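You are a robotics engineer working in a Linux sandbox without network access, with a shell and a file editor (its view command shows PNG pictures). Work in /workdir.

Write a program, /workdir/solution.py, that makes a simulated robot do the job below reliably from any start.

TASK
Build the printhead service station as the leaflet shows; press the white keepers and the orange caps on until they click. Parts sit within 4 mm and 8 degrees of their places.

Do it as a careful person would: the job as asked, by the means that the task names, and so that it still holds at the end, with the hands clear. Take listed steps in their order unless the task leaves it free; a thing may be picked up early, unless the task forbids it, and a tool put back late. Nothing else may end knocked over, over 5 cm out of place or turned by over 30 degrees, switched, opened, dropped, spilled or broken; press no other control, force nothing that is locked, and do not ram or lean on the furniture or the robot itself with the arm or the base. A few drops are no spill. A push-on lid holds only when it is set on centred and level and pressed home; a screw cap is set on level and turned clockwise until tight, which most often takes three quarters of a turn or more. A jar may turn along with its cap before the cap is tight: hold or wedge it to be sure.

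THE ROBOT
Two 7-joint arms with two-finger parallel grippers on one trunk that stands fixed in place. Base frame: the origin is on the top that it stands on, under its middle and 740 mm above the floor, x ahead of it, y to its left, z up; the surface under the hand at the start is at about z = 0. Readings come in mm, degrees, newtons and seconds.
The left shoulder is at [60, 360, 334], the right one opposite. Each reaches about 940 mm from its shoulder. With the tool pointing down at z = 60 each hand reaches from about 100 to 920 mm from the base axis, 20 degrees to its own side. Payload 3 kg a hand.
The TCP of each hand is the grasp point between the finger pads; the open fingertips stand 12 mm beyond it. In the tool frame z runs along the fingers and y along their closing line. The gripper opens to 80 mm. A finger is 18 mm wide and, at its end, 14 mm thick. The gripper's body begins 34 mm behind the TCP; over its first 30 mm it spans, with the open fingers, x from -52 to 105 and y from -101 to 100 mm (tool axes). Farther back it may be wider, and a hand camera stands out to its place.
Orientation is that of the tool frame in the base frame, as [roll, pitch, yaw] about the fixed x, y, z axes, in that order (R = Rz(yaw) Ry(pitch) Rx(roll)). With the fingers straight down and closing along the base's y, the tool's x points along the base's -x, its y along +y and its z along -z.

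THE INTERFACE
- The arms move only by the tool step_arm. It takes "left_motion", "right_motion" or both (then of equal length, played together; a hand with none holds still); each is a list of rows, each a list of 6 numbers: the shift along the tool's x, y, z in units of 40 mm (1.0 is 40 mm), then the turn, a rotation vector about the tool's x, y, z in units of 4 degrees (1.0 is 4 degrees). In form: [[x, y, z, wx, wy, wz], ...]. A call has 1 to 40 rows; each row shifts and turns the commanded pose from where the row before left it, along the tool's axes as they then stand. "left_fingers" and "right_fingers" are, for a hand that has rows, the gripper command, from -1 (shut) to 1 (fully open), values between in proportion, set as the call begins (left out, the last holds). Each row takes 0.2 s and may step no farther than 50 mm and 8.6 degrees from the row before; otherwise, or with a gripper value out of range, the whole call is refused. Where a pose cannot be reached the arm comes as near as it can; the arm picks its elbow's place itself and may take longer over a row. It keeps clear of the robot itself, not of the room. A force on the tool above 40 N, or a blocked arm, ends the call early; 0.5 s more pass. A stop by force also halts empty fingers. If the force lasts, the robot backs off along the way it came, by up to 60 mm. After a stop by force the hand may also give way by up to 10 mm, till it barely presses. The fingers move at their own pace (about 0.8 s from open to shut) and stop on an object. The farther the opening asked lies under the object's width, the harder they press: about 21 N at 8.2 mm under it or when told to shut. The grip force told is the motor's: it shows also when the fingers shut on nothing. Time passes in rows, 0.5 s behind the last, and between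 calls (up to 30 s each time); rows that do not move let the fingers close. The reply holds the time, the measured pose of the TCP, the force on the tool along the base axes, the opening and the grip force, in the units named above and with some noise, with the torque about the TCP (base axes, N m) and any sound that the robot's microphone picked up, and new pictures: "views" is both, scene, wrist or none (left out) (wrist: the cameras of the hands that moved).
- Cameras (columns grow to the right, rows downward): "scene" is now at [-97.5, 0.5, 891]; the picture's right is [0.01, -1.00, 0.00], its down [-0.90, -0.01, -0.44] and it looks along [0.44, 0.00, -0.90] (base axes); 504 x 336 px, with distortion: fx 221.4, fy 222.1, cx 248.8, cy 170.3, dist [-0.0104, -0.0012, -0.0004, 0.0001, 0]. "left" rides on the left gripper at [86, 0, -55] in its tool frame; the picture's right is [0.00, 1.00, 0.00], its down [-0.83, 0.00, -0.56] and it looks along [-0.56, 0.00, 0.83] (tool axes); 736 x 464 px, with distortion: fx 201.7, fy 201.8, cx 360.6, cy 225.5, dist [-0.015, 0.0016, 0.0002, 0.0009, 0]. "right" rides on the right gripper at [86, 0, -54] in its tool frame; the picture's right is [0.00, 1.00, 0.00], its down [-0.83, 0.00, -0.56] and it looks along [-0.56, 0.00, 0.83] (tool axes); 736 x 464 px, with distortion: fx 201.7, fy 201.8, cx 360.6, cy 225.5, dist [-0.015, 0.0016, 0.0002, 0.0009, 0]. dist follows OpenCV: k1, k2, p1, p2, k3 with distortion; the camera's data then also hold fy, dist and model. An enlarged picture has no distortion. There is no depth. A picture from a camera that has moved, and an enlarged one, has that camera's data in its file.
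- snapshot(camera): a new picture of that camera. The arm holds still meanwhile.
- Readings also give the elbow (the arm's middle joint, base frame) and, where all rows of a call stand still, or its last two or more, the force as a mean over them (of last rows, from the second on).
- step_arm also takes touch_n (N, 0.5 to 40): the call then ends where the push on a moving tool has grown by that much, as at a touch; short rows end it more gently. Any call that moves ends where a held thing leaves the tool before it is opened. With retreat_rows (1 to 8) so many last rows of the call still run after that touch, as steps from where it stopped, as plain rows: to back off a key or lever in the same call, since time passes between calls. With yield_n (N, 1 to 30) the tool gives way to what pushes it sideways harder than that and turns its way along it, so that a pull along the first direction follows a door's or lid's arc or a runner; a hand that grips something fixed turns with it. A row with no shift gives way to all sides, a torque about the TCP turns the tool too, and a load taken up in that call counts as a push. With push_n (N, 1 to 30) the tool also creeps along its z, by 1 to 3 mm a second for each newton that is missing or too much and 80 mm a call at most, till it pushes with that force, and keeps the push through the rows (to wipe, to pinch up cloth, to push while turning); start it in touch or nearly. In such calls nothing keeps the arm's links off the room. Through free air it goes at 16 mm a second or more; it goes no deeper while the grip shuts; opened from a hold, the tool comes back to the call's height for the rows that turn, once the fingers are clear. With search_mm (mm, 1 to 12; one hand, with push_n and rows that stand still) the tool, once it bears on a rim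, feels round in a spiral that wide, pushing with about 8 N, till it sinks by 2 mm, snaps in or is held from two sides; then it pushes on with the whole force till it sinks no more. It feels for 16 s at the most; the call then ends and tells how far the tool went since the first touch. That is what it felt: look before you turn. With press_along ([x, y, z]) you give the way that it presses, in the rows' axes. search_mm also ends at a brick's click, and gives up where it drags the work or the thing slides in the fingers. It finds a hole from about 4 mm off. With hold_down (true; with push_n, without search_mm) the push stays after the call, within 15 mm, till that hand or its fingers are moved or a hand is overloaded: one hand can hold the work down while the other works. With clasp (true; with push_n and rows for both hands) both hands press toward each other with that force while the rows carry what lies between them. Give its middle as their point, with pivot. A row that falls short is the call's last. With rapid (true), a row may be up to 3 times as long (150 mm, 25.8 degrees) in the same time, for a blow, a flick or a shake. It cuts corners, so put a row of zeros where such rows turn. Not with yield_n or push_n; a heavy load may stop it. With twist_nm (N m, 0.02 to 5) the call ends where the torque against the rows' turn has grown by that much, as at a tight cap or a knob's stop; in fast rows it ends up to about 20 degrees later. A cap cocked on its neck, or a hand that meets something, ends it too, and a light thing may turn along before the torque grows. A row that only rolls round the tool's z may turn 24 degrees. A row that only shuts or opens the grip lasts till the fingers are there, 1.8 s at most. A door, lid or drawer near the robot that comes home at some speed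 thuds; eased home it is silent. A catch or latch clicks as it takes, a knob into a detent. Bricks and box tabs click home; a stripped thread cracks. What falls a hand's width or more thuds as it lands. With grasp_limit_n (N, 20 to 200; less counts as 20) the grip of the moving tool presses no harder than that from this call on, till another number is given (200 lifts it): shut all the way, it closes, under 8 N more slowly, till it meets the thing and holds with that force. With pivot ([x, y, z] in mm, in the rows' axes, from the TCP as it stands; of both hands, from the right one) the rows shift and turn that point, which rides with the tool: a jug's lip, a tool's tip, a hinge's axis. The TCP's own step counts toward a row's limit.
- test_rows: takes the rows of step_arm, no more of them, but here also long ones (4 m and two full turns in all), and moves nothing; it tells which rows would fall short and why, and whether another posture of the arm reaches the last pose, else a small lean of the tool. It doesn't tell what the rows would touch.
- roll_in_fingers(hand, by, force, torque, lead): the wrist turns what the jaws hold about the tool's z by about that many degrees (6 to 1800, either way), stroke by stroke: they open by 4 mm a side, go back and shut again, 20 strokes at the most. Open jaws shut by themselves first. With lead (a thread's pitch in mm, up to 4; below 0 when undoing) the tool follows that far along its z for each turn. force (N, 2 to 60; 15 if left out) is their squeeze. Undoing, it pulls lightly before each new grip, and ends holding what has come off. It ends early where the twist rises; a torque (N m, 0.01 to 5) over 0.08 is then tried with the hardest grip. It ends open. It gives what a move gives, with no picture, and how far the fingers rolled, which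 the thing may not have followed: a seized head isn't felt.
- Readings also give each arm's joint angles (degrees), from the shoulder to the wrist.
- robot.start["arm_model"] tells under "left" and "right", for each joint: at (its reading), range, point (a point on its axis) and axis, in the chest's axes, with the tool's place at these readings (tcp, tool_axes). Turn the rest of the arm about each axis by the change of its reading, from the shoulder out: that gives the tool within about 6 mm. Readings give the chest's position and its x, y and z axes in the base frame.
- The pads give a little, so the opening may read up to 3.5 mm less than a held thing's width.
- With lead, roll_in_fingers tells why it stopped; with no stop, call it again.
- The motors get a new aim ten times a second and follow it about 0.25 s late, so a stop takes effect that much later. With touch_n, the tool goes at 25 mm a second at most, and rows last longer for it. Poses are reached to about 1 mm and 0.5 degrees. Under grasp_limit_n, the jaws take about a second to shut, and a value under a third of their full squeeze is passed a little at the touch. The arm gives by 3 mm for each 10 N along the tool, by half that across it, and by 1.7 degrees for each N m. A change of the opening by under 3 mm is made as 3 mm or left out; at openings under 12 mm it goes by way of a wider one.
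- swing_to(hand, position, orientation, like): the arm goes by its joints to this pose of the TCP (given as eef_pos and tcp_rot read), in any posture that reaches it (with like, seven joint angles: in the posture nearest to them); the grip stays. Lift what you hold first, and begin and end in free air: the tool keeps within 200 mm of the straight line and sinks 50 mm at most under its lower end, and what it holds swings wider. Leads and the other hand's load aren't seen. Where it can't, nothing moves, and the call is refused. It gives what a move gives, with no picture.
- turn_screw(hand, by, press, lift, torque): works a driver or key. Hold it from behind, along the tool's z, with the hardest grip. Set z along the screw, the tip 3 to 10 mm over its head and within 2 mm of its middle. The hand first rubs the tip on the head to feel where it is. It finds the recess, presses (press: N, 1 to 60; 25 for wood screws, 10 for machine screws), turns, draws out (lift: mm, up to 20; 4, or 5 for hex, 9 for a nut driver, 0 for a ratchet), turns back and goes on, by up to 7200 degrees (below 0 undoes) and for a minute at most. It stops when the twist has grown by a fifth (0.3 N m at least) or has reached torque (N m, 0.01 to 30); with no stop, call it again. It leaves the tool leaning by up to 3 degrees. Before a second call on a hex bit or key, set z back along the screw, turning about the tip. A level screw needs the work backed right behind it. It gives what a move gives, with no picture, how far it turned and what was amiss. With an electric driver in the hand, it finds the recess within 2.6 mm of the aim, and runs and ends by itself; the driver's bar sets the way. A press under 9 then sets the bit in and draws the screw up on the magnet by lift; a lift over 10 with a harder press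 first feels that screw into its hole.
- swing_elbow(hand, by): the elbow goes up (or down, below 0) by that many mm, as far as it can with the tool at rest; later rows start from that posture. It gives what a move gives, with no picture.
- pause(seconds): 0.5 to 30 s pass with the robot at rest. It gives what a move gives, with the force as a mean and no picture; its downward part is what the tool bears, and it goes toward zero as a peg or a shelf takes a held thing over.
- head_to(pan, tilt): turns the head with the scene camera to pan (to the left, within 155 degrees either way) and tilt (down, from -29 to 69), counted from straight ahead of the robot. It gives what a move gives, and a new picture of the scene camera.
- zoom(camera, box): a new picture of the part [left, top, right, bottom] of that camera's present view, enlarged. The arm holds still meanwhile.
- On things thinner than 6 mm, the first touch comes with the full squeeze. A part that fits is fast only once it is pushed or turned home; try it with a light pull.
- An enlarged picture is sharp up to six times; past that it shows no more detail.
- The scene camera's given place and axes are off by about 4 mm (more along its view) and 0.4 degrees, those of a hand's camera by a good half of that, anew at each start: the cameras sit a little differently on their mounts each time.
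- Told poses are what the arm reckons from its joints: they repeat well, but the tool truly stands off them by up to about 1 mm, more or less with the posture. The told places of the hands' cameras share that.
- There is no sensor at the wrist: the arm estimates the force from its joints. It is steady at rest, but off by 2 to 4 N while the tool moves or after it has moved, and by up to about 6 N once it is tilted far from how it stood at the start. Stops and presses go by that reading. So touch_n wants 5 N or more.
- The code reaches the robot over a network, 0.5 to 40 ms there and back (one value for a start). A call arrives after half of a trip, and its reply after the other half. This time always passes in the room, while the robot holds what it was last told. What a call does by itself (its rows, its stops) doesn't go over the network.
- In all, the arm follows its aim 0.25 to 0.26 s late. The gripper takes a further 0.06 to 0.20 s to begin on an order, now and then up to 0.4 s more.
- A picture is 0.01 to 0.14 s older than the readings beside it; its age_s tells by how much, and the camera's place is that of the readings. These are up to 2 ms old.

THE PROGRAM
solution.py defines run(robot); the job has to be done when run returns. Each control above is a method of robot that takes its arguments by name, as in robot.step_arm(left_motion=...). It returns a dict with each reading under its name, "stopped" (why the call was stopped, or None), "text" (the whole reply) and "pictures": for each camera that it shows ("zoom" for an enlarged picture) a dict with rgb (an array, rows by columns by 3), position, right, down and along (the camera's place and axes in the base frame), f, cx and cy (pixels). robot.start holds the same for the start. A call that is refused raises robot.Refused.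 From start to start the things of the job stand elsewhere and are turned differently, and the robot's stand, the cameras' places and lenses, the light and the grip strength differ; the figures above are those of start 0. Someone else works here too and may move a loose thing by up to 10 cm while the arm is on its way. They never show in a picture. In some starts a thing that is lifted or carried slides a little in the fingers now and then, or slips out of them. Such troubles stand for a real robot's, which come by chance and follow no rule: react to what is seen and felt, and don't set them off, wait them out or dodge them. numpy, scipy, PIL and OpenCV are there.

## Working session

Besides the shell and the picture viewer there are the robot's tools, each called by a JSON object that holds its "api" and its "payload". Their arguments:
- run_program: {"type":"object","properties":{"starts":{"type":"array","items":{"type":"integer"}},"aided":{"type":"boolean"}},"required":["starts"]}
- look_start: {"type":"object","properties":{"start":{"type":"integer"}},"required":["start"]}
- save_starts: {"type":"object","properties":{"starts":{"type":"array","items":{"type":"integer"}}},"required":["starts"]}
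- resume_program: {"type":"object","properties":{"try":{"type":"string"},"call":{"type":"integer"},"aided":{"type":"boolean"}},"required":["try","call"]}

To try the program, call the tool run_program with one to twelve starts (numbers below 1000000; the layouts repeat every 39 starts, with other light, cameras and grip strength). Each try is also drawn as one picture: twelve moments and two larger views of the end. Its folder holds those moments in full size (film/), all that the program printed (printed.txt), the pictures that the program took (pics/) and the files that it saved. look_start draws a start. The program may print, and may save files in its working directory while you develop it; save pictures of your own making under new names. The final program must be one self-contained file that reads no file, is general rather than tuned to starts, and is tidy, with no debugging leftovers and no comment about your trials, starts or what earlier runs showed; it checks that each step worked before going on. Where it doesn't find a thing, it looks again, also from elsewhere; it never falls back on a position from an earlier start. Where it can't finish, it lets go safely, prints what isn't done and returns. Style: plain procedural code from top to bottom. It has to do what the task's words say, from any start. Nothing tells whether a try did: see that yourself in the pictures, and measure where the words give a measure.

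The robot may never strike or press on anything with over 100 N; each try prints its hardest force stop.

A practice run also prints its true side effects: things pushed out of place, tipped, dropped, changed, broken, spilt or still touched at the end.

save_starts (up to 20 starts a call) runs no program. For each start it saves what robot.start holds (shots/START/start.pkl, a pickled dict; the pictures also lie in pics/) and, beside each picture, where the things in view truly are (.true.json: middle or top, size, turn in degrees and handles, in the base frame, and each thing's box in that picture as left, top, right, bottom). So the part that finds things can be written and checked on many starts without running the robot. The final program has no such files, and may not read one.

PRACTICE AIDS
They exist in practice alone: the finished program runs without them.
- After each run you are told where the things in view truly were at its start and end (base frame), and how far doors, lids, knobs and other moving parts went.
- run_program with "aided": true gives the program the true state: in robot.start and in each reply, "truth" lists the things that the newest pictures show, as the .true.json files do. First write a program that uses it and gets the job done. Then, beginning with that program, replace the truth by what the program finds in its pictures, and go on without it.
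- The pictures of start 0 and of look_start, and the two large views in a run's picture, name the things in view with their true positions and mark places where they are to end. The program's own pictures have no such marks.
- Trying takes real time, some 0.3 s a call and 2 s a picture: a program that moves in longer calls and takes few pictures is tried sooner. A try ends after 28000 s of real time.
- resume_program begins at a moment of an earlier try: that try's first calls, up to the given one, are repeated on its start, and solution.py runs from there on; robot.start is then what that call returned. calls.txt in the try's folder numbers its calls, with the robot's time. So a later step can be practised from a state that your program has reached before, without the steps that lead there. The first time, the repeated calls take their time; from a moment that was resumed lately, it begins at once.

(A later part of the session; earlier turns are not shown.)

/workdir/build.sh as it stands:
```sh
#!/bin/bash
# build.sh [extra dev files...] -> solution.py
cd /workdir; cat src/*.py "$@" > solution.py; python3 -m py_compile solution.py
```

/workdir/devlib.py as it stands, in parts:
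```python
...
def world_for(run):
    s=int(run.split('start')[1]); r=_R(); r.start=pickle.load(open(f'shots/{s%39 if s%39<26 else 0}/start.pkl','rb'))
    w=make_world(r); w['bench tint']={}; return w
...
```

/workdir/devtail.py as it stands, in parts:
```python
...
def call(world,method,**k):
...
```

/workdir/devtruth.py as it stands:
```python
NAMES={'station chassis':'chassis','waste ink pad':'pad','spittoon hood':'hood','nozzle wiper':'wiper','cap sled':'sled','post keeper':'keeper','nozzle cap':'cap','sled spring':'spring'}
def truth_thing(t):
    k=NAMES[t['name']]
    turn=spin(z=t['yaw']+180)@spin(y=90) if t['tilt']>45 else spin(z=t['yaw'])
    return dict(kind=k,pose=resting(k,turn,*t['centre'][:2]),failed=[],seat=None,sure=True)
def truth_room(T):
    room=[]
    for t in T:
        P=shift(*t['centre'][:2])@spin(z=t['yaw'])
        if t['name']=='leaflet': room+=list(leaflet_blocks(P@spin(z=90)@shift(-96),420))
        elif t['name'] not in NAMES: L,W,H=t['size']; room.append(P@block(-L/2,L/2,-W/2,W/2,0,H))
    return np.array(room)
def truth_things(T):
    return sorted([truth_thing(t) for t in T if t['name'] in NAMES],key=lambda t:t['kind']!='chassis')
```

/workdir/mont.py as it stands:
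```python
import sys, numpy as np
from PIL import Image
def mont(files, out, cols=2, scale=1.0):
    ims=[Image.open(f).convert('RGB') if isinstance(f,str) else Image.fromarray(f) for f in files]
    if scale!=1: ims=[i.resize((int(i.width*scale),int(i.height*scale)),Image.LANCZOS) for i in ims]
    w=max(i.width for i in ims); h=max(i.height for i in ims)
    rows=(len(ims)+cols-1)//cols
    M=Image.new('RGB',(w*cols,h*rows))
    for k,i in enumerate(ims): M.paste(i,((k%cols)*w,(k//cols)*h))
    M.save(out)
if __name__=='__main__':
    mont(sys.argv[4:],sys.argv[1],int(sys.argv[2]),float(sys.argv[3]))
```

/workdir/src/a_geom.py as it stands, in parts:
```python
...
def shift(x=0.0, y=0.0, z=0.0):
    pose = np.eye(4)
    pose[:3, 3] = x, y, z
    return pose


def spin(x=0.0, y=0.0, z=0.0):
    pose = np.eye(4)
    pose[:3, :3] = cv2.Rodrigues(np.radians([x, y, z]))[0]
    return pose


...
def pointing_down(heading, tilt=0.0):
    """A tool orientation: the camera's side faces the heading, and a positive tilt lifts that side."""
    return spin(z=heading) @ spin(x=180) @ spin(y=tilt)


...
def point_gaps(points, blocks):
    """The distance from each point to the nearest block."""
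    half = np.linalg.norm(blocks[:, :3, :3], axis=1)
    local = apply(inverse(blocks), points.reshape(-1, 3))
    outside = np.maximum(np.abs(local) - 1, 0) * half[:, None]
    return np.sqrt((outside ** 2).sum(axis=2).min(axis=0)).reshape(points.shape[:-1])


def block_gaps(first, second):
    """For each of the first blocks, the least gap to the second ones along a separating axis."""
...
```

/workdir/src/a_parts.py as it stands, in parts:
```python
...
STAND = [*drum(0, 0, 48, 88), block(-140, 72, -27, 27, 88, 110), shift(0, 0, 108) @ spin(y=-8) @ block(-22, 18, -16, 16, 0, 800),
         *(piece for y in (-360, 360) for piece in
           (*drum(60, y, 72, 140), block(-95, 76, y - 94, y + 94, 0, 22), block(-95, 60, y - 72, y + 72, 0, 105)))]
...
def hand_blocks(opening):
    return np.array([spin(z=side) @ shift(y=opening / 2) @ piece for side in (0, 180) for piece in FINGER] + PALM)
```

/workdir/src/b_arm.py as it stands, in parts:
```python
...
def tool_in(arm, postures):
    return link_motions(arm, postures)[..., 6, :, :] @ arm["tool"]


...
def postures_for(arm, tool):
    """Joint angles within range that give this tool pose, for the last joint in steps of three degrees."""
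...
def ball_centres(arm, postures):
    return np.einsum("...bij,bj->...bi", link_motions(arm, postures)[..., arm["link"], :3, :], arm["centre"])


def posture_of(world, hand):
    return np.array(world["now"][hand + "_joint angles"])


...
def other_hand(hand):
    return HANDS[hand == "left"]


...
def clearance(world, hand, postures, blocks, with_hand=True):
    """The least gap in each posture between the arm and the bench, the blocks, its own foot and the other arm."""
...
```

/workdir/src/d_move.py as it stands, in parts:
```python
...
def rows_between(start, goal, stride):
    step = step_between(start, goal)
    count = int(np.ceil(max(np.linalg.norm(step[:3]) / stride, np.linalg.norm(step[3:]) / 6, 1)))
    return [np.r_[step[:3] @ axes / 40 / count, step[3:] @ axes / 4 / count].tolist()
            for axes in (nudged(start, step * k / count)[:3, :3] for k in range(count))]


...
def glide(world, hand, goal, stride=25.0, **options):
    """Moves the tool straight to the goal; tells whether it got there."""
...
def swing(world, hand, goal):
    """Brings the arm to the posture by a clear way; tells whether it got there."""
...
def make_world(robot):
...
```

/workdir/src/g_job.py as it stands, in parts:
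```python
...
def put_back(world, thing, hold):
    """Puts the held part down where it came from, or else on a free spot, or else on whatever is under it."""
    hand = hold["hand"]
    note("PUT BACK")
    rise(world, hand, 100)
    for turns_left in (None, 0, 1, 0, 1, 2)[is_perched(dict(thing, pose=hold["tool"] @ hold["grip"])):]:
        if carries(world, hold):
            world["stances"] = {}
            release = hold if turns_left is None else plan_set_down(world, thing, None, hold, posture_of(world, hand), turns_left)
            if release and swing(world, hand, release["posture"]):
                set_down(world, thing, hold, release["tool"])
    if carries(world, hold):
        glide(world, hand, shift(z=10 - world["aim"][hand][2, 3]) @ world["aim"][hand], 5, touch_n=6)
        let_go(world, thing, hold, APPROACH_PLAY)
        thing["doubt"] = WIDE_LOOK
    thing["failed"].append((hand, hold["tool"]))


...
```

```bash
cd /workdir; cat devtail.py tmp/inject.py tmp/plan.py devlib.py; cat tmp/lg.sh tmp/dbg.py tmp/t2.py tmp/showv.py
```

```text
# ===== development harness =====
import pickle,time
np.set_printoptions(suppress=True,linewidth=200,precision=2)
_log=open('log.txt','w'); _n=[0]; _t0=time.time(); _W={}
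def note(*a): print('   ',*a,file=_log,flush=True)
_call=call
def call(world,method,**k):
    _W['w']=world
    try: r=_call(world,method,**k)
    except world['robot'].Refused as e: print('REFUSED',method,str(e)[:60],k.get('hand'),np.round(k.get('position',[0])),np.round(k.get('like',[0])).astype(int),'from',np.round(world['now'].get(k.get('hand','left')+'_joint angles')).astype(int),file=_log,flush=True); raise
    h=k.get('hand') or k.get('camera') or ('left' if 'left_motion' in k else 'right'); n=world['now']
    extra=[l[:150] for l in r['text'].split('\n') if not l.startswith(('left_','right_','chest','head ','time_s','left joints','right joints','hardest press'))]
    opts={a:b for a,b in k.items() if not a.endswith('motion') and a not in ('hand','position','orientation','like','box','camera')}
    if method!='zoom': print('%5.0f %6.1f'%(time.time()-_t0,n['time_s']),method[:5],h[0],opts or '',n[h+'_eef_pos'],'F',n[h+'_force'],'w',n[h+'_width'],np.round(n[h+'_joint angles']).astype(int) if method=='swing_to' else '',*extra,file=_log,flush=True)
    if 'truth' in r: _W['truth']=r['truth']
    return r
_enlarge=enlarge
def enlarge(world,hand,box):
    v=_enlarge(world,hand,box); _n[0]+=1
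    d={k:x for k,x in v.items() if k not in ('tone','rgb')}; d['png']=cv2.imencode('.png',v['rgb'])[1]; d['truth']=_W.get('truth'); d['time']=world['now']['time_s']
    d['mount']=world['mount']; d['things']=[{k:x for k,x in t.items() if k!='failed'} for t in world['things']]; d['held']=next((i for i,t in enumerate(world['things']) if t is world['held']),None); d['room']=world['room']
    d['posture']={h:posture_of(world,h) for h in HANDS}
    pickle.dump(d,open('v%03d.pkl'%_n[0],'wb')); note('view',_n[0]); v['truth']=d['truth']
    return v
_run=run
def run(robot):
    _run(robot); note('END')
_survey=survey; _ns=[0]
def survey(world):
    _ns[0]+=1
    if _ns[0]>7: note('TOO MANY SURVEYS'); return False
    return _survey(world)

# ===== injected troubles (development only): PLAN maps start number -> set of troubles
import os
_S=int(os.getcwd().split('start')[-1]) if 'start' in os.getcwd() else -1
_rng=np.random.default_rng(_S+7); _T=PLAN.get(_S,{}); _cnt={}
def _once(tag,kind,n=1):
    _cnt[tag,kind]=_cnt.get((tag,kind),0)+1
    return _cnt[tag,kind]<=n
if 'wiggle' in _T:
    _insert=insert
    def insert(world,thing,hold,goal):
        a=_rng.uniform(0,6.28); r=_rng.uniform(1.5,2.6); OFFSETS[0]=(r*np.cos(a),r*np.sin(a)); note('EXP offset',thing['kind'],np.round(OFFSETS[0],1))
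        return _insert(world,thing,hold,goal)
def _drop(world,hand,way):
    note('EXP drop',world['held']['kind'],way)
    w=world['now'][hand+'_width']; aim=world['aim'][hand]
    set_fingers(world,hand,w-1.5) if False else None
    glide(world,hand,shift(*way)@aim,max(np.linalg.norm(way)/4,1),**{hand+'_fingers':float(np.clip((w+5)/40-1,-1,1))})
    set_fingers(world,hand,w+5); call(world,'pause',seconds=0.5); set_fingers(world,hand,0); set_fingers(world,hand,0)
_deliver=deliver
def deliver(world,thing,seat,hold,release):
    k=thing['kind']; hand=hold['hand']
    if k in _T.get('bench',()) and _once('bench',k):
        d=(release['tool'][:3,3]-hold['tool'][:3,3])*[1,1,0]; d=unit(d)*min(np.linalg.norm(d)*0.5,_rng.uniform(60,140))
        rise(world,hand,_rng.uniform(90,150)); _drop(world,hand,d)
    elif k in _T.get('station',()) and release['turns left']<0 and _once('station',k):
        if swing(world,hand,release['posture']): _drop(world,hand,np.r_[_rng.normal(0,18,2),0])
    return _deliver(world,thing,seat,hold,release)
_take=take
def take(world,thing,hold):
    return _take(world,thing,hold)
_move=move_part
def move_part(world,thing,seat):
    k=thing['kind']; a=_rng.uniform(0,6.28); d=_rng.uniform(30,100)*np.array([np.cos(a),np.sin(a),0])
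    if k in _T.get('moved',()) and _once('moved',k):
        m=middle_of(thing); thing['pose']=shift(*(m+d))@spin(z=_rng.uniform(-40,40))@shift(*-m)@thing['pose']; note('EXP moved',k,d)
    if k in _T.get('chassis',()) and _once('chassis',k):
        place_station(world,shift(*d)@world['things'][0]['pose']@spin(z=_rng.uniform(-20,20))); note('EXP moved chassis',d)
    return _move(world,thing,seat)

ALL=('pad','hood','spring','wiper','sled','keeper','cap')
PLAN={17:{'station':('pad','hood','spring','wiper')},19:{'station':('wiper','sled','keeper','cap')},20:{'station':('keeper','cap'),'moved':('pad','wiper'),'chassis':('hood','sled')},
22:{'bench':('spring','wiper','sled','keeper','cap')},2:{'bench':('hood','keeper'),'station':('cap','sled')},3:{},4:{},11:{}}
# offline helpers (development only)
import pickle,sys,glob,time,json
sys.path.insert(0,'/workdir')
for _f in sorted(glob.glob('/workdir/src/*.py')): exec(compile(open(_f).read(),_f,'exec'))
from mont import mont
def note(*a): pass
np.set_printoptions(suppress=True,linewidth=170,precision=2)
exec(open('/workdir/devtruth.py').read())
def load_view(path):
    d=pickle.load(open(path,'rb')); d['rgb']=cv2.imdecode(d.pop('png'),1)
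    d['tone']=cv2.GaussianBlur(np.sqrt(d['rgb'].astype(np.float32)+4),(0,0),0.9); return d
def load_survey(run):
    V=[load_view(f'{run}/v{n:03d}.pkl') for n in range(1,9)]
    T=pickle.load(open(f'{run}/truth.pkl','rb')); return V,T
def save(path,rgb): cv2.imwrite(path,np.ascontiguousarray(rgb[...,::-1]))
def tile(ims,cols):
    H=max(i.shape[0] for i in ims);W=max(i.shape[1] for i in ims)
    ims=[np.pad(i,((0,H-i.shape[0]),(0,W-i.shape[1]),(0,0))) for i in ims]
    while len(ims)%cols: ims.append(ims[0]*0)
    return np.vstack([np.hstack(ims[i:i+cols]) for i in range(0,len(ims),cols)])
class _R: pass
def world_for(run):
    s=int(run.split('start')[1]); r=_R(); r.start=pickle.load(open(f'shots/{s%39 if s%39<26 else 0}/start.pkl','rb'))
    w=make_world(r); w['bench tint']={}; return w
def survey_of(run):
    V,T=load_survey(run); w=world_for(run); M=pickle.load(open(run+'/mount.pkl','rb')); w['mount']=M
    for v in V: v['postures']=v['posture']; v['eye']=v['tool']@M[v['hand']]; sort_colours(w,v)
    return w,V,T
def world_at(run,n,start=None):
    """world + colour-sorted view as they were when view n of a dev run was taken"""
    w=world_for(run); v=load_view(f'{run}/v{n:03d}.pkl')
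    for k in (5,9):
        s=load_view(f'{run}/v{k:03d}.pkl'); sort_colours(w,s)
    w['things']=[dict(t,failed=[]) for t in v['things']]; w['mount']=v['mount']; w['room']=v['room']
    w['held']=None if v['held'] is None else w['things'][v['held']]
    join_station(w); return w,v
def draw(v,items,path=None):
    im=v['rgb'].copy()
    for kind,pose,col in items:
        pts,_=visible_edges(v,KINDS[kind]['shape'],pose,[])
        for p in project(v,apply(pose,pts)): cv2.circle(im,(int(round(p[0]*8)),int(round(p[1]*8))),8,col,-1,cv2.LINE_AA,3)
    if path: save(path,im)
    return im
#!/bin/bash
# lg.sh run from count : compact log
grep -v "  seen \|step_ . {'[a-z]*_fingers\|view " runs/$1/log.txt | sed -e 's/stopped in row \([0-9]*\) ([a-z]* hand): the force on the tool changed.*/TOUCH \1/' -e 's/^ *[0-9]* *\([0-9.]*\) \(s[a-z_]*\)/\1 \2/' -e 's/, / /g' -e 's/  */ /g' | cut -c1-${W:-170} | tail -n +$2 | head -n $3
exec(open('/workdir/devlib.py').read())
def note(*a): print(*a)
def dbg(run,ns,kind,mis=1,use_known=False):
    V=[]
    for n in ns: w,v=world_at(run,n); w['mishaps']=mis; V.append(sort_colours(w,v))
    t0=time.time(); f=recognise(w,V,kind,[t['pose'] for t in w['things'] if t['kind']==kind and t['seat'] is None and use_known]); out=[]
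    print('  %.0fs truth'%(time.time()-t0),[(t['name'],t.get('middle'),{k:x for k,x in t.items() if k not in('name','middle','size','box','boxes')}) for t in (v['truth'] or []) if kind in t['name'].split()[-1]])
    for v in V:
        m,ag=evidence(w,v,kind); im=draw(v,[(kind,t['pose'],(255,255,0)) for t in f[:1]])
        im[m&~(cv2.erode(np.uint8(m),disc(2))>0)]=(0,255,0); out.append(cv2.resize(im,None,fx=0.45,fy=0.45,interpolation=cv2.INTER_AREA))
    return out+[out[0]*0]*(-len(out)%3)
if __name__=='__main__':
    a=sys.argv[1:]; save('tmp/a.png',tile(sum([dbg('runs/'+r,[int(x) for x in n.split(',')],k) for r,n,k in zip(a[::3],a[1::3],a[2::3])],[]),3))
exec(open('/workdir/devlib.py').read())
def note(*a): pass
def test(run,ns,kind,seat):
    V=[]
    for n in ns: w,v=world_at(run,n); w['mishaps']=1; V.append(sort_colours(w,v))
    f=recognise(w,V,kind,[])[0]
    w['things']=[t for t in w['things'] if not(t['kind']==kind and t['seat'] is None)]
    t=dict(kind=kind,pose=f['pose'],seat=None,failed=[],doubt=0); w['things'].append(t)
    for h in HANDS: w['now'][h+'_joint angles']=v['posture'][h]
    t0=time.time(); p=plan_transfer(w,t,seat); print(kind,middle_of(t),f['score'],'%.0fs'%(time.time()-t0),p and (p[0]['hand'],p[0]['width'],p[0]['tool'][:3,2:].T,p[0]['grip'][:3],p[1]['turns left']))
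test('runs/019_start15',[23,24],'pad',STEPS[0][1]); test('runs/019_start15',[73,75],'spring',STEPS[3][1])
import pickle,sys,cv2,numpy as np
# showv.py out cols scale run n...
out,cols,scale,run=sys.argv[1],int(sys.argv[2]),float(sys.argv[3]),sys.argv[4]
ims=[]
for n in sys.argv[5:]:
    d=pickle.load(open(f'{run}/v{int(n):03d}.pkl','rb')); im=cv2.imdecode(d['png'],1)[...,::-1].copy()
    im=cv2.resize(im,None,fx=scale,fy=scale,interpolation=cv2.INTER_AREA); cv2.putText(im,n,(4,16),0,0.6,(0,0,255),2); ims.append(im)
H=max(i.shape[0] for i in ims);W=max(i.shape[1] for i in ims)
ims=[np.pad(i,((0,H-i.shape[0]),(0,W-i.shape[1]),(0,0))) for i in ims]
while len(ims)%cols: ims.append(ims[0]*0)
cv2.imwrite(out,np.vstack([np.hstack(ims[i:i+cols]) for i in range(0,len(ims),cols)]))
```

```bash
cd /workdir; sed -i 's/\[is_perched(dict(thing, pose=hold\["tool"\] @ hold\["grip"\])):\]/[int(is_perched(dict(thing, pose=hold["tool"] @ hold["grip"]))):]/' src/g_job.py; grep -n "int(is_perched" src/g_job.py; grep -n "PLAN\|PUSH\|SURVEY\|INSPECT" runs/020_start3/log.txt | tail -40; ls runs/020_start3 | head -30
```

```text
264:    for turns_left in (None, 0, 1, 0, 1, 2)[int(is_perched(dict(thing, pose=hold["tool"] @ hold["grip"]))):]:
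12:    SURVEY
59:    PLAN pad ('left', -1)
88:    PLAN hood ('right', -1)
117:    PLAN spring ('right', -1)
145:    PLAN spring ('left', -1)
176:    PLAN wiper ('left', -1)
205:    PLAN wiper ('left', -1)
235:    PLAN sled ('left', -1)
242:    PLAN sled ('left', -1)
248:    PLAN sled ('left', -1)
255:    PLAN sled ('left', -1)
261:    PLAN sled ('left', -1)
267:    PLAN sled ('left', -1)
277:    PLAN sled ('left', -1)
283:    PLAN sled ('left', -1)
291:    PLAN sled ('left', -1)
297:    PLAN sled ('left', -1)
305:    PLAN sled ('left', -1)
314:    PLAN sled ('left', -1)
321:    PLAN sled ('left', -1)
328:    PLAN sled ('left', -1)
335:    PLAN sled ('left', 0)
342:    PLAN sled ('left', 0)
calls.txt
film
film.png
log.txt
pics
printed.txt
solution.py
v001.pkl
v002.pkl
v003.pkl
v004.pkl
v005.pkl
v006.pkl
v007.pkl
v008.pkl
v009.pkl
v010.pkl
v011.pkl
v012.pkl
v013.pkl
v014.pkl
v015.pkl
v016.pkl
v017.pkl
v018.pkl
v019.pkl
v020.pkl
v021.pkl
v022.pkl
v023.pkl
```

```bash
cd /workdir; sed -n 230,350p runs/020_start3/log.txt | cut -c1-230 | grep -v "  seen" | head -70; grep "seen sled" runs/020_start3/log.txt | head
```

```text
    down [ 0.06 -0.47  0.1   0.09 -0.13 -0.17]
  496  235.6 step_ l {'left_fingers': -0.6} [279.9, -77.0, 32.3] F [-1.1, -0.4, -0.8] w 16.2 
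  497  237.1 step_ l  [279.5, -75.9, 97.2] F [-0.8, -0.4, -2.5] w 16.2 
    view 36
    seated [ 0.85 -0.14  0.38  0.1   0.2   0.  ] 0.76
    PLAN sled ('left', -1)
REFUSED swing_to it found no way there; nothing moved left [ 152. -201.   79.] [ 75  29   5 119   6  38  46] from [ 60  15   3 140  -1  24 -28]
  504  241.0 swing l  [152.9, -201.5, 129.0] F [-1.6, -1.1, -1.1] w 16.2 [ 76  23   4 119   7  43  47]
REFUSED swing_to it found no way there; nothing moved left [ 152. -201.   79.] [ 75  29   5 119   6  38  46] from [ 76  23   4 119   7  43  47]
REFUSED swing_to it found no way there; nothing moved left [ 153. -202.  179.] [ 80  17  -1 118   8  50  46] from [ 76  23   4 119   7  43  47]
  507  243.1 swing l  [271.7, -200.0, 132.0] F [-0.7, 0.7, -0.7] w 16.2 [ 72  23  -3 120   9  32  59]
REFUSED swing_to it found no way there; nothing moved left [ 152. -201.   79.] [ 75  29   5 119   6  38  46] from [ 72  23  -3 120   9  32  59]
    PLAN sled ('left', -1)
REFUSED swing_to it found no way there; nothing moved left [ 152. -201.   79.] [  69   29   10  119    2   37 -131] from [ 72  23  -3 120   9  32  59]
  512  246.5 swing l  [153.5, -200.8, 128.2] F [-1.5, 0.4, -0.5] w 16.2 [ 74  23   6 120   6  43  46]
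REFUSED swing_to it found no way there; nothing moved left [ 152. -201.   79.] [  69   29   10  119    2   37 -131] from [ 74  23   6 120   6  43  46]
  516  250.3 swing l  [325.7, -208.6, 142.0] F [-0.5, 1.5, -1.0] w 16.2 [ 60  26   5 115  -5  33 -44]
REFUSED swing_to it found no way there; nothing moved left [ 152. -201.   79.] [  69   29   10  119    2   37 -131] from [ 60  26   5 115  -5  33 -44]
    PLAN sled ('left', -1)
REFUSED swing_to it found no way there; nothing moved left [ 153. -202.   80.] [  55   33   23  115   -1   45 -131] from [ 60  26   5 115  -5  33 -44]
  522  252.9 swing l  [325.6, -209.3, 192.0] F [-0.3, 0.7, -1.5] w 16.2 [ 56  21   9 114  -6  39 -44]
REFUSED swing_to it found no way there; nothing moved left [ 153. -202.   80.] [  55   33   23  115   -1   45 -131] from [ 56  21   9 114  -6  39 -44]
REFUSED swing_to it found no way there; nothing moved left [ 153. -202.  130.] [  53   27   26  115    1   51 -131] from [ 56  21   9 114  -6  39 -44]
  525  254.7 swing l  [325.5, -206.5, 226.8] F [0.3, 0.4, -1.6] w 16.2 [ 51  19  14 110  -4  49 -70]
REFUSED swing_to it found no way there; nothing moved left [ 153. -202.   80.] [  55   33   23  115   -1   45 -131] from [ 51  19  14 110  -4  49 -70]
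    PLAN sled ('left', -1)
REFUSED swing_to it found no way there; nothing moved left [ 153. -202.   80.] [ 61  32  18 115   4  46  46] from [ 51  19  14 110  -4  49 -70]
  534  258.5 swing l  [328.5, -172.3, 146.6] F [0.2, -0.6, -1.1] w 16.2 [ 58  25   7 111 -10  51 -12]
REFUSED swing_to it found no way there; nothing moved left [ 153. -202.   80.] [ 61  32  18 115   4  46  46] from [ 58  25   7 111 -10  51 -12]
  535  259.5 swing l  [329.6, -172.1, 197.1] F [-0.9, 0.3, -1.1] w 16.2 [ 57  21   8 110  -9  56 -13]
REFUSED swing_to it found no way there; nothing moved left [ 153. -202.   80.] [ 61  32  18 115   4  46  46] from [ 57  21   8 110  -9  56 -13]
    PLAN sled ('left', -1)
REFUSED swing_to it found no way there; nothing moved left [ 154. -202.   81.] [ 41  40  37 109  -7  54  52] from [ 57  21   8 110  -9  56 -13]
  539  261.7 swing l  [328.8, -172.3, 147.0] F [-0.6, -0.6, -0.6] w 16.2 [ 57  25   7 111 -10  51 -12]
REFUSED swing_to it found no way there; nothing moved left [ 154. -202.   81.] [ 41  40  37 109  -7  54  52] from [ 57  25   7 111 -10  51 -12]
  542  264.1 swing l  [154.0, -202.2, 130.5] F [-0.4, 0.0, -0.9] w 16.2 [ 39  35  40 110  -5  59  52]
REFUSED swing_to it found no way there; nothing moved left [ 154. -202.   81.] [ 41  40  37 109  -7  54  52] from [ 39  35  40 110  -5  59  52]
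    PLAN sled ('left', -1)
REFUSED swing_to it found no way there; nothing moved left [ 155. -203.  131.] [ 26  50  55 103 -14  69  58] from [ 39  35  40 110  -5  59  52]
  547  266.9 swing l  [153.5, -202.6, 180.7] F [-1.1, 0.5, -0.7] w 16.2 [ 37  30  42 109  -2  64  51]
REFUSED swing_to it found no way there; nothing moved left [ 155. -203.   81.] [ 28  55  52 102 -18  66  58] from [ 37  30  42 109  -2  64  51]
REFUSED swing_to it found no way there; nothing moved left [ 155. -203.  131.] [ 26  50  55 103 -14  69  58] from [ 37  30  42 109  -2  64  51]
  549  268.2 swing l  [239.9, -197.1, 173.0] F [-0.8, -0.6, -0.3] w 16.2 [ 27  35  46 105 -10  65  58]
REFUSED swing_to it found no way there; nothing moved left [ 155. -203.   81.] [ 28  55  52 102 -18  66  58] from [ 27  35  46 105 -10  65  58]
REFUSED swing_to it found no way there; nothing moved left [ 155. -203.  131.] [ 26  50  55 103 -14  69  58] from [ 27  35  46 105 -10  65  58]
  551  269.3 swing l  [240.3, -197.4, 223.3] F [-1.3, 0.7, -0.6] w 16.2 [ 26  31  48 103  -7  71  57]
REFUSED swing_to it found no way there; nothing moved left [ 155. -203.   81.] [ 28  55  52 102 -18  66  58] from [ 26  31  48 103  -7  71  57]
    PLAN sled ('left', -1)
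REFUSED swing_to it found no way there; nothing moved left [ 154. -202.   81.] [  41   40   37  109   -7   54 -128] from [ 26  31  48 103  -7  71  57]
  558  274.3 swing l  [254.8, -151.8, 124.9] F [-1.0, 0.1, -1.1] w 16.2 [ 32  37  37 105  -6  71 -46]
REFUSED swing_to it found no way there; nothing moved left [ 154. -202.   81.] [  41   40   37  109   -7   54 -128] from [ 32  37  37 105  -6  71 -46]
  562  277.0 swing l  [153.4, -202.2, 130.5] F [-0.7, -0.8, -1.6] w 16.2 [  38   36   42  110   -6   58 -127]
REFUSED swing_to it found no way there; nothing moved left [ 154. -202.   81.] [  41   40   37  109   -7   54 -128] from [  38   36   42  110   -6   58 -127]
    PLAN sled ('left', -1)
  566  279.9 swing l  [386.8, -118.7, 127.7] F [0.0, 0.3, -1.4] w 16.2 [  46   24   14  119  -42   45 -104]
REFUSED swing_to it found no way there; nothing moved left [ 150. -200.   80.] [ 73  26   8 126 -44  23 -89] from [  46   24   14  119  -42   45 -104]
REFUSED swing_to it found no way there; nothing moved left [ 150. -200.  130.] [ 70  19  11 128 -37  28 -95] from [  46   24   14  119  -42   45 -104]
  568  281.3 swing l  [340.0, -199.3, 120.3] F [-0.5, 0.2, -0.9] w 16.2 [  51   28   13  117  -39   28 -117]
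REFUSED swing_to it found no way there; nothing moved left [ 150. -200.   80.] [ 73  26   8 126 -44  23 -89] from [  51   28   13  117  -39   28 -117]
  570  282.4 swing l  [268.8, -204.3, 117.2] F [0.1, 0.6, -1.2] w 16.2 [  53   26   17  121  -27   29 -110]
REFUSED swing_to it found no way there; nothing moved left [ 150. -200.   80.] [ 73  26   8 126 -44  23 -89] from [  53   26   17  121  -27   29 -110]
    PLAN sled ('left', -1)
REFUSED swing_to it found no way there; nothing moved left [ 150. -200.   81.] [ 60  28  21 125 -69  30 -68] from [  53   26   17  121  -27   29 -110]
  573  284.6 swing l  [340.1, -199.7, 120.3] F [-1.3, 0.7, -1.9] w 16.2 [  52   28   12  117  -39   28 -118]
REFUSED swing_to it found no way there; nothing moved left [ 150. -200.   81.] [ 60  28  21 125 -69  30 -68] from [  52   28   12  117  -39   28 -118]
  576  286.4 swing l  [149.6, -200.2, 130.5] F [0.3, 1.5, -1.0] w 16.2 [ 64  20  19 128 -58  30 -77]
REFUSED swing_to it found no way there; nothing moved left [ 150. -200.   81.] [ 60  28  21 125 -69  30 -68] from [ 64  20  19 128 -58  30 -77]
    PLAN sled ('left', -1)
REFUSED swing_to it found no way there; nothing moved left [ 150. -200.   80.] [ 78  26   2 127 -39  22  88] from [ 64  20  19 128 -58  30 -77]
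REFUSED swing_to it found no way there; nothing moved left [ 150. -200.  130.] [ 78  19   4 129 -33  26  82] from [ 64  20  19 128 -58  30 -77]
      seen sled [ 151.7  -201.04    5.5 ] [-0. -0.  1.] 1.45 0.76 | [(1.31, 0.77)]
      seen sled [ 163.5  -194.58   18.  ] [0. 1. 0.] 0.61 0.69 | [(0.43, 0.66), (0.32, 0.44), (0.31, 0.5)]
```

```bash
cd /workdir; cat > tmp/refused.py <<'E'
exec(open('/workdir/devlib.py').read())
import re
w=world_for('runs/020_start3')
print({h:p.round() for h,p in w['other posture'].items()})
def parts(hand,q):
    arm,other=w['arms'][hand],w['arms'][other_hand(hand)]
    c=ball_centres(arm,q); b=ball_centres(other,w['other posture'][hand])
    m=np.linalg.norm(c[:,None]-b,axis=2)-arm['radius'][:,None]-other['radius']
    i,j=np.unravel_index(m.argmin(),m.shape)
    loose=arm['link']>0
    st=(point_gaps(c,np.array(STAND))-arm['radius']); st[~loose]=999
    return m.min(),i,j,st.min(),st.argmin()
rows=[]
for f in sorted(glob.glob('runs/0[12][0-9]_start*/log.txt')):
    for l in open(f):
        if l.startswith('REFUSED') and ' from ' in l:
            a=re.findall(r'\[([^\]]*)\]',l); hand='left' if ' left ' in l else 'right'
            if len(a)==3: rows.append((f[5:16],'REF',hand,np.array(a[1].split(),float),np.array(a[0].split(),float)))
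        elif ' swing ' in l:
            a=re.findall(r'\[([^\]]*)\]',l); hand='left' if ' swing l' in l else 'right'
            if len(a)>=3 and len(a[2].split())==7: rows.append((f[5:16],'ok ',hand,np.array(a[2].split(),float),np.array(a[0].split(','),float)))
out=[(parts(h,q),r,k,h,q,p) for r,k,h,q,p in rows]
seen=set()
for pr,r,k,h,q,p in sorted(out,key=lambda o:o[0][0]):
    key=(k,h,tuple((q/4).round()))
    if (pr[0]<45 or k=='REF') and key not in seen:
        seen.add(key); print(r,k,h[0],'mut %.0f %d %d stand %.0f %d'%pr,q.astype(int),p.round())
E
python3 tmp/refused.py | head -90
```

```text
{'right': array([-20., -25.,  -4., 145.,  -2.,  60.,  -2.]), 'left': array([-20., -25.,  -3., 145.,  -2.,  60.,  -2.])}
020_start2/ REF r mut -15 23 3 stand 8 11 [ -9 -58  91 125  79  66 -74] [ 20. 213. 223.]
020_start2/ REF r mut -8 23 3 stand 4 11 [ -7 -52  92 129  86  59 -80] [ 21. 213. 224.]
020_start2/ REF r mut -4 27 3 stand 0 16 [ -6 -50  92 132  98  59  88] [ 20. 212. 224.]
020_start2/ REF r mut -3 23 3 stand 8 17 [ -6 -60  89 132 100  67 -89] [ 20. 212. 224.]
020_start3/ REF l mut 3 23 5 stand 61 30 [ 80  17  -1 118   8  50  46] [ 153. -202.  179.]
018_start6/ ok  r mut 3 15 3 stand 82 29 [ 57  72  38  48 -38  70 -93] [279. 402.  94.]
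019_start8/ REF r mut 6 14 3 stand 37 29 [ 36  70  60  78 -54  63 -59] [228. 353.  95.]
019_start11 REF r mut 8 21 3 stand 55 29 [ 43  41  40  99 -32  52 -71] [209. 289. 144.]
018_start6/ ok  r mut 10 14 3 stand 42 23 [  38   62   52   83  -53   61 -102] [242. 329.  86.]
020_start3/ REF l mut 11 27 5 stand 26 14 [ 66  13  17 130 -48  32 -86] [ 150. -200.  180.]
020_start17 ok  r mut 12 28 3 stand 39 32 [ 29  42  52 106 -17  52  85] [176. 253. 154.]
020_start3/ REF l mut 12 27 2 stand -6 27 [ 73  26   8 126 -44  23 -89] [ 150. -200.   80.]
020_start3/ ok  l mut 12 19 5 stand 29 23 [ 76  23   4 119   7  43  47] [ 153. -202.  129.]
020_start11 REF r mut 13 18 3 stand 24 29 [ 40  49  44  98 -42  51 -65] [207. 289.  94.]
020_start11 ok  r mut 13 18 3 stand 24 29 [ 40  49  44  98 -42  51 -65] [208. 288.  94.]
018_start6/ ok  r mut 14 14 3 stand 47 23 [  38   63   52   82  -53   62 -101] [241. 330.  87.]
015_start25 ok  r mut 15 18 3 stand 52 29 [ 74  29   4 116  -4  35 -63] [186. 229.  96.]
020_start3/ REF l mut 15 19 5 stand 34 15 [ 70  19  11 128 -37  28 -95] [ 150. -200.  130.]
020_start3/ ok  l mut 16 19 5 stand 26 23 [ 74  23   6 120   6  43  46] [ 154. -201.  128.]
011_start13 ok  r mut 16 14 3 stand 29 27 [ 41  57  43  83 -21  92  28] [205. 186.  84.]
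015_start25 ok  r mut 16 18 3 stand 55 29 [ 75  29   3 117  -3  35 -64] [183. 225.  96.]
015_start25 ok  r mut 16 18 3 stand 52 29 [ 75  29   3 116  -2  35 -63] [185. 229.  96.]
015_start25 ok  r mut 17 18 3 stand 55 29 [ 76  29   2 117  -2  35 -64] [183. 225.  96.]
020_start3/ REF l mut 17 19 5 stand 20 15 [ 78  19   4 129 -33  26  82] [ 150. -200.  130.]
020_start22 ok  l mut 17 14 5 stand 62 23 [ 43  75  64  57 -63  78   3] [ 287. -382.  125.]
020_start3/ REF l mut 17 18 5 stand 1 23 [ 75  29   5 119   6  38  46] [ 152. -201.   79.]
020_start11 REF r mut 17 21 3 stand 60 29 [ 39  43  44  99 -37  54 -68] [207. 289. 144.]
020_start3/ REF l mut 18 23 2 stand -1 23 [ 89  26  -8 127 -53  20 103] [ 150. -200.   81.]
020_start2/ ok  l mut 18 21 5 stand 25 14 [ 22  39  65 129 -55  38  12] [  67. -189.  134.]
020_start3/ ok  l mut 18 27 1 stand 29 27 [ 64  20  19 128 -58  30 -77] [ 150. -200.  130.]
020_start17 REF r mut 19 19 3 stand 38 27 [ 62  30  16 111 -12  41  -5] [200. 247. 124.]
020_start3/ ok  l mut 19 27 1 stand 29 27 [  38   36   42  110   -6   58 -127] [ 153. -202.  130.]
020_start19 ok  r mut 19 14 3 stand 58 27 [ 51  76  52  48 -54  73 -24] [289. 396.  87.]
019_start11 REF r mut 20 14 3 stand 33 29 [ 43  47  39  98 -38  49 -68] [209. 289.  94.]
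020_start3/ REF l mut 20 23 2 stand 3 23 [ 61  32  18 115   4  46  46] [ 153. -202.   80.]
011_start13 ok  r mut 20 18 3 stand 44 16 [ 78  24   2 125  -1  31 -40] [160. 193.  94.]
018_start6/ ok  r mut 21 14 3 stand 35 23 [  35   66   57   81  -58   64 -123] [245. 331.  87.]
020_start3/ REF l mut 21 27 2 stand -0 27 [ 60  28  21 125 -69  30 -68] [ 150. -200.   81.]
016_start13 ok  r mut 21 14 3 stand 34 27 [ 40  58  44  83 -22  93  29] [204. 187.  91.]
016_start13 ok  r mut 22 14 3 stand 63 23 [  52   60   31   68  -32   60 -164] [293. 360.  91.]
020_start3/ REF l mut 22 27 1 stand 35 27 [  53   27   26  115    1   51 -131] [ 153. -202.  130.]
020_start3/ REF l mut 22 18 5 stand 1 23 [ 78  26   2 127 -39  22  88] [ 150. -200.   80.]
020_start3/ ok  l mut 22 23 5 stand 61 30 [ 37  30  42 109  -2  64  51] [ 154. -203.  181.]
020_start3/ ok  l mut 23 27 1 stand 32 27 [  27   48   55  104  -15   67 -122] [ 155. -202.  131.]
020_start3/ REF l mut 23 27 2 stand 8 27 [  69   29   10  119    2   37 -131] [ 152. -201.   79.]
018_start24 ok  l mut 23 14 5 stand 37 23 [ 45  48  35  95 -35  48 -18] [ 237. -292.   83.]
020_start17 REF r mut 24 14 3 stand 12 27 [ 32  73  64  79 -44  79  64] [200. 287.  81.]
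020_start2/ ok  l mut 25 14 5 stand 19 23 [ 38  64  51  80 -52  61   0] [ 267. -330.   78.]
020_start3/ REF l mut 25 27 2 stand 8 27 [ 33  41  54 126 -97  54 -53] [ 149. -199.   81.]
020_start17 REF r mut 25 14 3 stand 51 32 [ 45  37  34 106 -23  38 -32] [200. 285. 129.]
019_start8/ ok  r mut 26 14 3 stand 63 29 [ 37  64  51  80 -36  54 -69] [228. 353.  96.]
020_start3/ REF l mut 26 27 2 stand 7 27 [ 53  31  34 126 -97  49 -44] [ 148. -199.   81.]
011_start13 ok  r mut 26 14 3 stand 68 23 [  51   60   32   68  -33   60 -166] [294. 360.  92.]
016_start13 ok  r mut 26 14 3 stand 39 27 [ 41  58  42  82 -21  93  28] [204. 187.  83.]
020_start3/ REF l mut 27 14 5 stand 14 23 [ 41  40  37 109  -7  54  52] [ 154. -202.   81.]
020_start3/ REF l mut 27 14 5 stand 14 27 [  41   40   37  109   -7   54 -128] [ 154. -202.   81.]
019_start8/ ok  r mut 27 14 3 stand 38 27 [ 41  48  40  97 -39  50 -14] [223. 286.  87.]
018_start6/ ok  r mut 27 14 3 stand 52 27 [ 63  33  13 110 -11  39 -23] [215. 248.  99.]
020_start3/ REF l mut 27 27 2 stand 12 27 [  55   33   23  115   -1   45 -131] [ 153. -202.   80.]
020_start22 ok  r mut 28 14 3 stand 38 29 [ 34  56  52  94 -52  57 -51] [216. 295.  94.]
020_start17 ok  r mut 28 14 3 stand 48 29 [ 28  74  70  85 -72  72 -57] [228. 320.  94.]
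020_start3/ ok  l mut 28 23 1 stand 33 23 [ 39  35  40 110  -5  59  52] [ 154. -202.  130.]
020_start3/ REF l mut 29 14 5 stand 12 23 [40 50 38 97  1 72 46] [ 155. -203.   81.]
020_start22 ok  l mut 29 14 5 stand 51 23 [ 31  67  61  86 -62  65 -30] [ 234. -316.   84.]
020_start17 ok  r mut 29 14 3 stand 27 32 [ 32  66  62  80 -37  80  62] [200. 287. 130.]
020_start3/ REF l mut 29 27 2 stand 13 27 [  29   53   51  104  -17   64 -122] [ 154. -203.   81.]
020_start4/ ok  r mut 30 14 3 stand 66 27 [ 43  80  65  55 -62  70 -41] [268. 406.  95.]
020_start2/ ok  l mut 30 14 5 stand 44 29 [ 40  51  42  96 -42  50 -30] [ 222. -288.   78.]
020_start2/ ok  l mut 30 18 5 stand 19 14 [ 32  42  55 126 -64  36  43] [  60. -197.   85.]
020_start22 ok  l mut 30 14 5 stand 63 27 [  54   69   35   59  -45   47 -156] [ 291. -430.   85.]
020_start3/ ok  l mut 30 27 5 stand 59 32 [  24   44   58  104  -12   72 -122] [ 155. -203.  181.]
020_start2/ ok  l mut 30 18 5 stand 27 14 [ 29  43  56 127 -61  34  16] [  68. -189.   84.]
020_start22 ok  l mut 30 18 5 stand 49 23 [ 66  58  10  76 -51  23  61] [ 284. -419.   81.]
020_start17 ok  r mut 31 18 3 stand 49 16 [ 76  21   3 126  -2  33  86] [163. 189. 116.]
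011_start13 ok  r mut 31 28 30 stand 167 10 [  49   44   25   76  -26   51 -157] [375. 360. 231.]
019_start8/ ok  l mut 32 14 5 stand 102 21 [ 67  42   3  96  -3  43 -84] [ 296. -276.   79.]
018_start6/ ok  r mut 32 18 3 stand 28 23 [  53   35   24  110  -20   40 -107] [215. 247. 100.]
018_start24 ok  l mut 33 14 5 stand 68 23 [ 43  53  38  81 -35  59  -2] [ 300. -324.  124.]
020_start17 ok  r mut 33 18 3 stand 33 27 [ 62  25  18 125   1  32  82] [144. 189.  94.]
020_start17 ok  r mut 33 14 3 stand 30 32 [ 33  46  47 106 -18  47  84] [176. 253. 104.]
020_start22 ok  l mut 33 14 5 stand 72 27 [  37   67   54   76  -56   64 -114] [ 276. -339.   78.]
020_start2/ ok  l mut 34 19 5 stand 16 14 [ 28  28  57 132 -40  39  -6] [  88. -156.  124.]
020_start17 ok  r mut 34 14 3 stand 67 29 [ 30  54  56  95 -51  60 -78] [240. 287. 125.]
020_start3/ REF l mut 34 23 2 stand 17 23 [ 28  55  52 102 -18  66  58] [ 155. -203.   81.]
020_start3/ REF l mut 35 23 2 stand 31 23 [ 26  50  55 103 -14  69  58] [ 155. -203.  131.]
020_start19 ok  r mut 35 14 3 stand 57 29 [ 34  55  50  93 -49  56 -56] [247. 294.  94.]
020_start2/ ok  r mut 35 18 3 stand 38 29 [ 44  41  35 108 -23  39 -67] [185. 264.  88.]
015_start25 ok  r mut 36 21 3 stand 55 29 [ 64  28  14 119   2  30 -70] [184. 224.  97.]
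020_start2/ ok  r mut 37 28 1 stand 30 27 [  16   71   71  126  -96   42 -155] [ 20. 213.  94.]
```

```bash
cd /workdir; cat > tmp/exp_margin.py <<'E'

def run(robot):
    world=make_world(robot)
    for hand, arm in world["arms"].items():
        glide(world, hand, tool_in(arm, world["other posture"][other_hand(hand)]), 35, **{hand + "_fingers": 0.0})
    hand='left'; base=np.array([60,-360,0.]); arm=world['arms'][hand]
    other=np.array([b for b in STAND if b[1,3]<-200])
    for ang,rel,z in ((60,90,100),(60,270,100),(60,0,100),(60,180,100),(85,90,100),(35,90,100),(60,90,160)):
        way=spin(z=ang)[:3,0]; last=None
        for d in range(250,100,-6):
            tool=shift(*(base+d*way+[0,0,z]))@pointing_down(ang+rel)
            P=postures_for(arm,tool)
            if not len(P): break
            gaps=clearance(world,hand,P,np.array(STAND),False)
            k=np.argmax(np.minimum(gaps,30)-0.02*np.abs(P-posture_of(world,hand)).max(axis=1)); q=P[k]
            g=block_gaps(tool@hand_blocks(40),other).min()
            if last is None:
                if not swing(world,hand,q): print('no start',ang,rel); break
                last=d,g
                rows=rows_between(world['aim'][hand],shift(*-120*way)@tool,3)[:40]
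                print(ang,rel,z,'test_rows',round(g),robot.test_rows(left_motion=rows)['text'][:330].replace('\n',' | '))
                continue
            try:
                call(world,'swing_to',hand=hand,position=tool[:3,3].tolist(),orientation=Rotation.from_matrix(tool[:3,:3]).as_euler('xyz',degrees=True).tolist(),like=q.tolist()); world['aim'][hand]=tool; last=d,g
            except robot.Refused as e:
                print(ang,rel,z,'last ok',last,'refused at',d,round(g,1),'arm gap',gaps[k].round(),q.round()); break
        glide(world,hand,shift(*60*way+[0,0,40])@world['aim'][hand])
E
./build.sh devtail.py tmp/exp_margin.py
```

```text
(no output)
```

{"api": "run_program", "payload": {"starts": [3], "aided": true}}

```text
start 3: the program ran to its end; ended at 89 s after 83 calls; force stops 0; side effects: none; picture: runs/021_start3/film.png
truly, at the start (base frame, mm): station chassis middle [241.0, -59.0, 21.0], turned 178.0 degrees; waste ink pad middle [373.0, 62.0, 14.0], turned -83.0 degrees; spittoon hood middle [298.0, 254.0, 17.0], turned 160.0 degrees; nozzle wiper middle [414.0, 383.0, 16.0], turned -75.0 degrees; nozzle wiper middle [341.0, 165.0, 16.0], turned -85.0 degrees; sled spring middle [451.0, 163.0, 10.0], turned 82.0 degrees; sled spring middle [272.0, 119.0, 10.0], turned 127.0 degrees; cap sled middle [153.0, -202.0, 6.0], turned 152.0 degrees; post keeper middle [232.0, 57.0, 7.0], turned 75.0 degrees; post keeper middle [193.0, -130.0, 7.0], turned -155.0 degrees; nozzle cap middle [255.0, -193.0, 7.0], turned -133.0 degrees; nozzle cap middle [216.0, 113.0, 7.0], turned -8.0 degrees; nozzle cap middle [282.0, -376.0, 7.0], turned -56.0 degrees; nozzle cap middle [461.0, -43.0, 7.0], turned -34.0 degrees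; leaflet middle [610.0, 25.0, 133.0], turned -90.0 degrees; pack of surface wipes middle [601.0, 445.0, 27.0], turned -83.0 degrees
truly, at the end (base frame, mm): station chassis middle [241.0, -59.0, 21.0], turned 178.0 degrees; waste ink pad middle [373.0, 62.0, 14.0], turned -83.0 degrees; nozzle wiper middle [414.0, 383.0, 16.0], turned -75.0 degrees; nozzle wiper middle [341.0, 165.0, 16.0], turned -85.0 degrees; sled spring middle [451.0, 163.0, 10.0], turned 82.0 degrees; sled spring middle [272.0, 119.0, 10.0], turned 127.0 degrees; cap sled middle [153.0, -202.0, 6.0], turned 152.0 degrees; post keeper middle [193.0, -130.0, 7.0], turned -155.0 degrees; nozzle cap middle [255.0, -193.0, 7.0], turned -133.0 degrees; nozzle cap middle [282.0, -376.0, 7.0], turned -56.0 degrees; nozzle cap middle [461.0, -43.0, 7.0], turned -34.0 degrees
2, 33, 34, 35, 36, 37, 38, 39, 40 (row 17: the arm would meet the robot's body; short by 3.0 mm and 0.0 degrees; no clear posture reaches the last pose from here)
60 90 100 last ok (208, np.float64(27.52617092752041)) refused at 202 21.5 arm gap 13.0 [ 57.  24.  22. 126. -17.  32.  61.]
60 270 100 test_rows 70 left hand would fall short: row 16, 17, 18, 19, 20, 21, 22, 23, 24, 25, 26, 27, 28, 29, 30, 31, 32, 33, 34, 35, 36, 37, 38, 39, 40 (row 16: the arm would meet the robot's body; short by 3.0 mm and 0.0 degrees; no clear posture reaches the last pose from here)
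60 270 100 last ok (208, np.float64(27.52617092752044)) refused at 202 21.5 arm gap 13.0 [  8.  70.  77. 120. -78.  69. -86.]
60 0 100 test_rows 116 left hand would fall short: row 24, 25, 26, 27, 28, 29, 30, 31, 32, 33, 34, 35, 36, 37, 38, 39, 40 (row 24: the arm would meet the other arm; short by 3.0 mm and 0.0 degrees; no clear posture reaches the last pose from here; it does with the tool turned by [-13.0, 8.0, 0.0] degrees about the base axes)
60 0 100 last ok (184, np.float64(54.52617092752041)) refused at 178 48.5 arm gap -11.0 [ 52.  29.  29. 122. -23.  35. -23.]
60 180 100 test_rows 67 left hand would fall short: row 18, 19, 20, 21, 22, 23, 24, 25, 26, 27, 28, 29, 30, 31, 32, 33, 34, 35, 36, 37, 38, 39, 40 (row 18: the arm would meet the robot's body; short by 3.0 mm and 0.0 degrees; no clear posture reaches the last pose from here; it does with the tool turned by [-26.0, 15.0, 0.0] degrees about the base axes
60 180 100 last ok (202, np.float64(20.0)) refused at 196 20.0 arm gap 7.0 [  10.   69.   77.  119.  -77.   69. -176.]
no start 85 90
35 90 100 test_rows 71 left hand would fall short: row 17, 18, 19, 20, 21, 22, 23, 24, 25, 26, 27, 28, 29, 30, 31, 32, 33, 34, 35, 36, 37, 38, 39, 40 (row 17: the arm would meet the robot's body; short by 3.0 mm and 0.0 degrees; no clear posture reaches the last pose from here)
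35 90 100 last ok (208, np.float64(28.67610137593698)) refused at 202 22.7 arm gap 23.0 [ 50.  35.  25. 109. -22.  40.  34.]
60 90 160 test_rows 70 left hand would fall short: row 23, 24, 25, 26, 27, 28, 29, 30, 31, 32, 33, 34, 35, 36, 37, 38, 39, 40 (row 23: the arm would meet the other arm; short by 3.0 mm and 0.0 degrees; no clear posture reaches the last pose from here; it does with the tool turned by [-8.0, 29.0, 0.0] degrees about the base axes)
60 90 160 last ok (190, np.float64(53.999999999999986)) refused at 184 54.0 arm gap -3.0 [ 59.  19.  22. 123. -11.  40.  58.]
```

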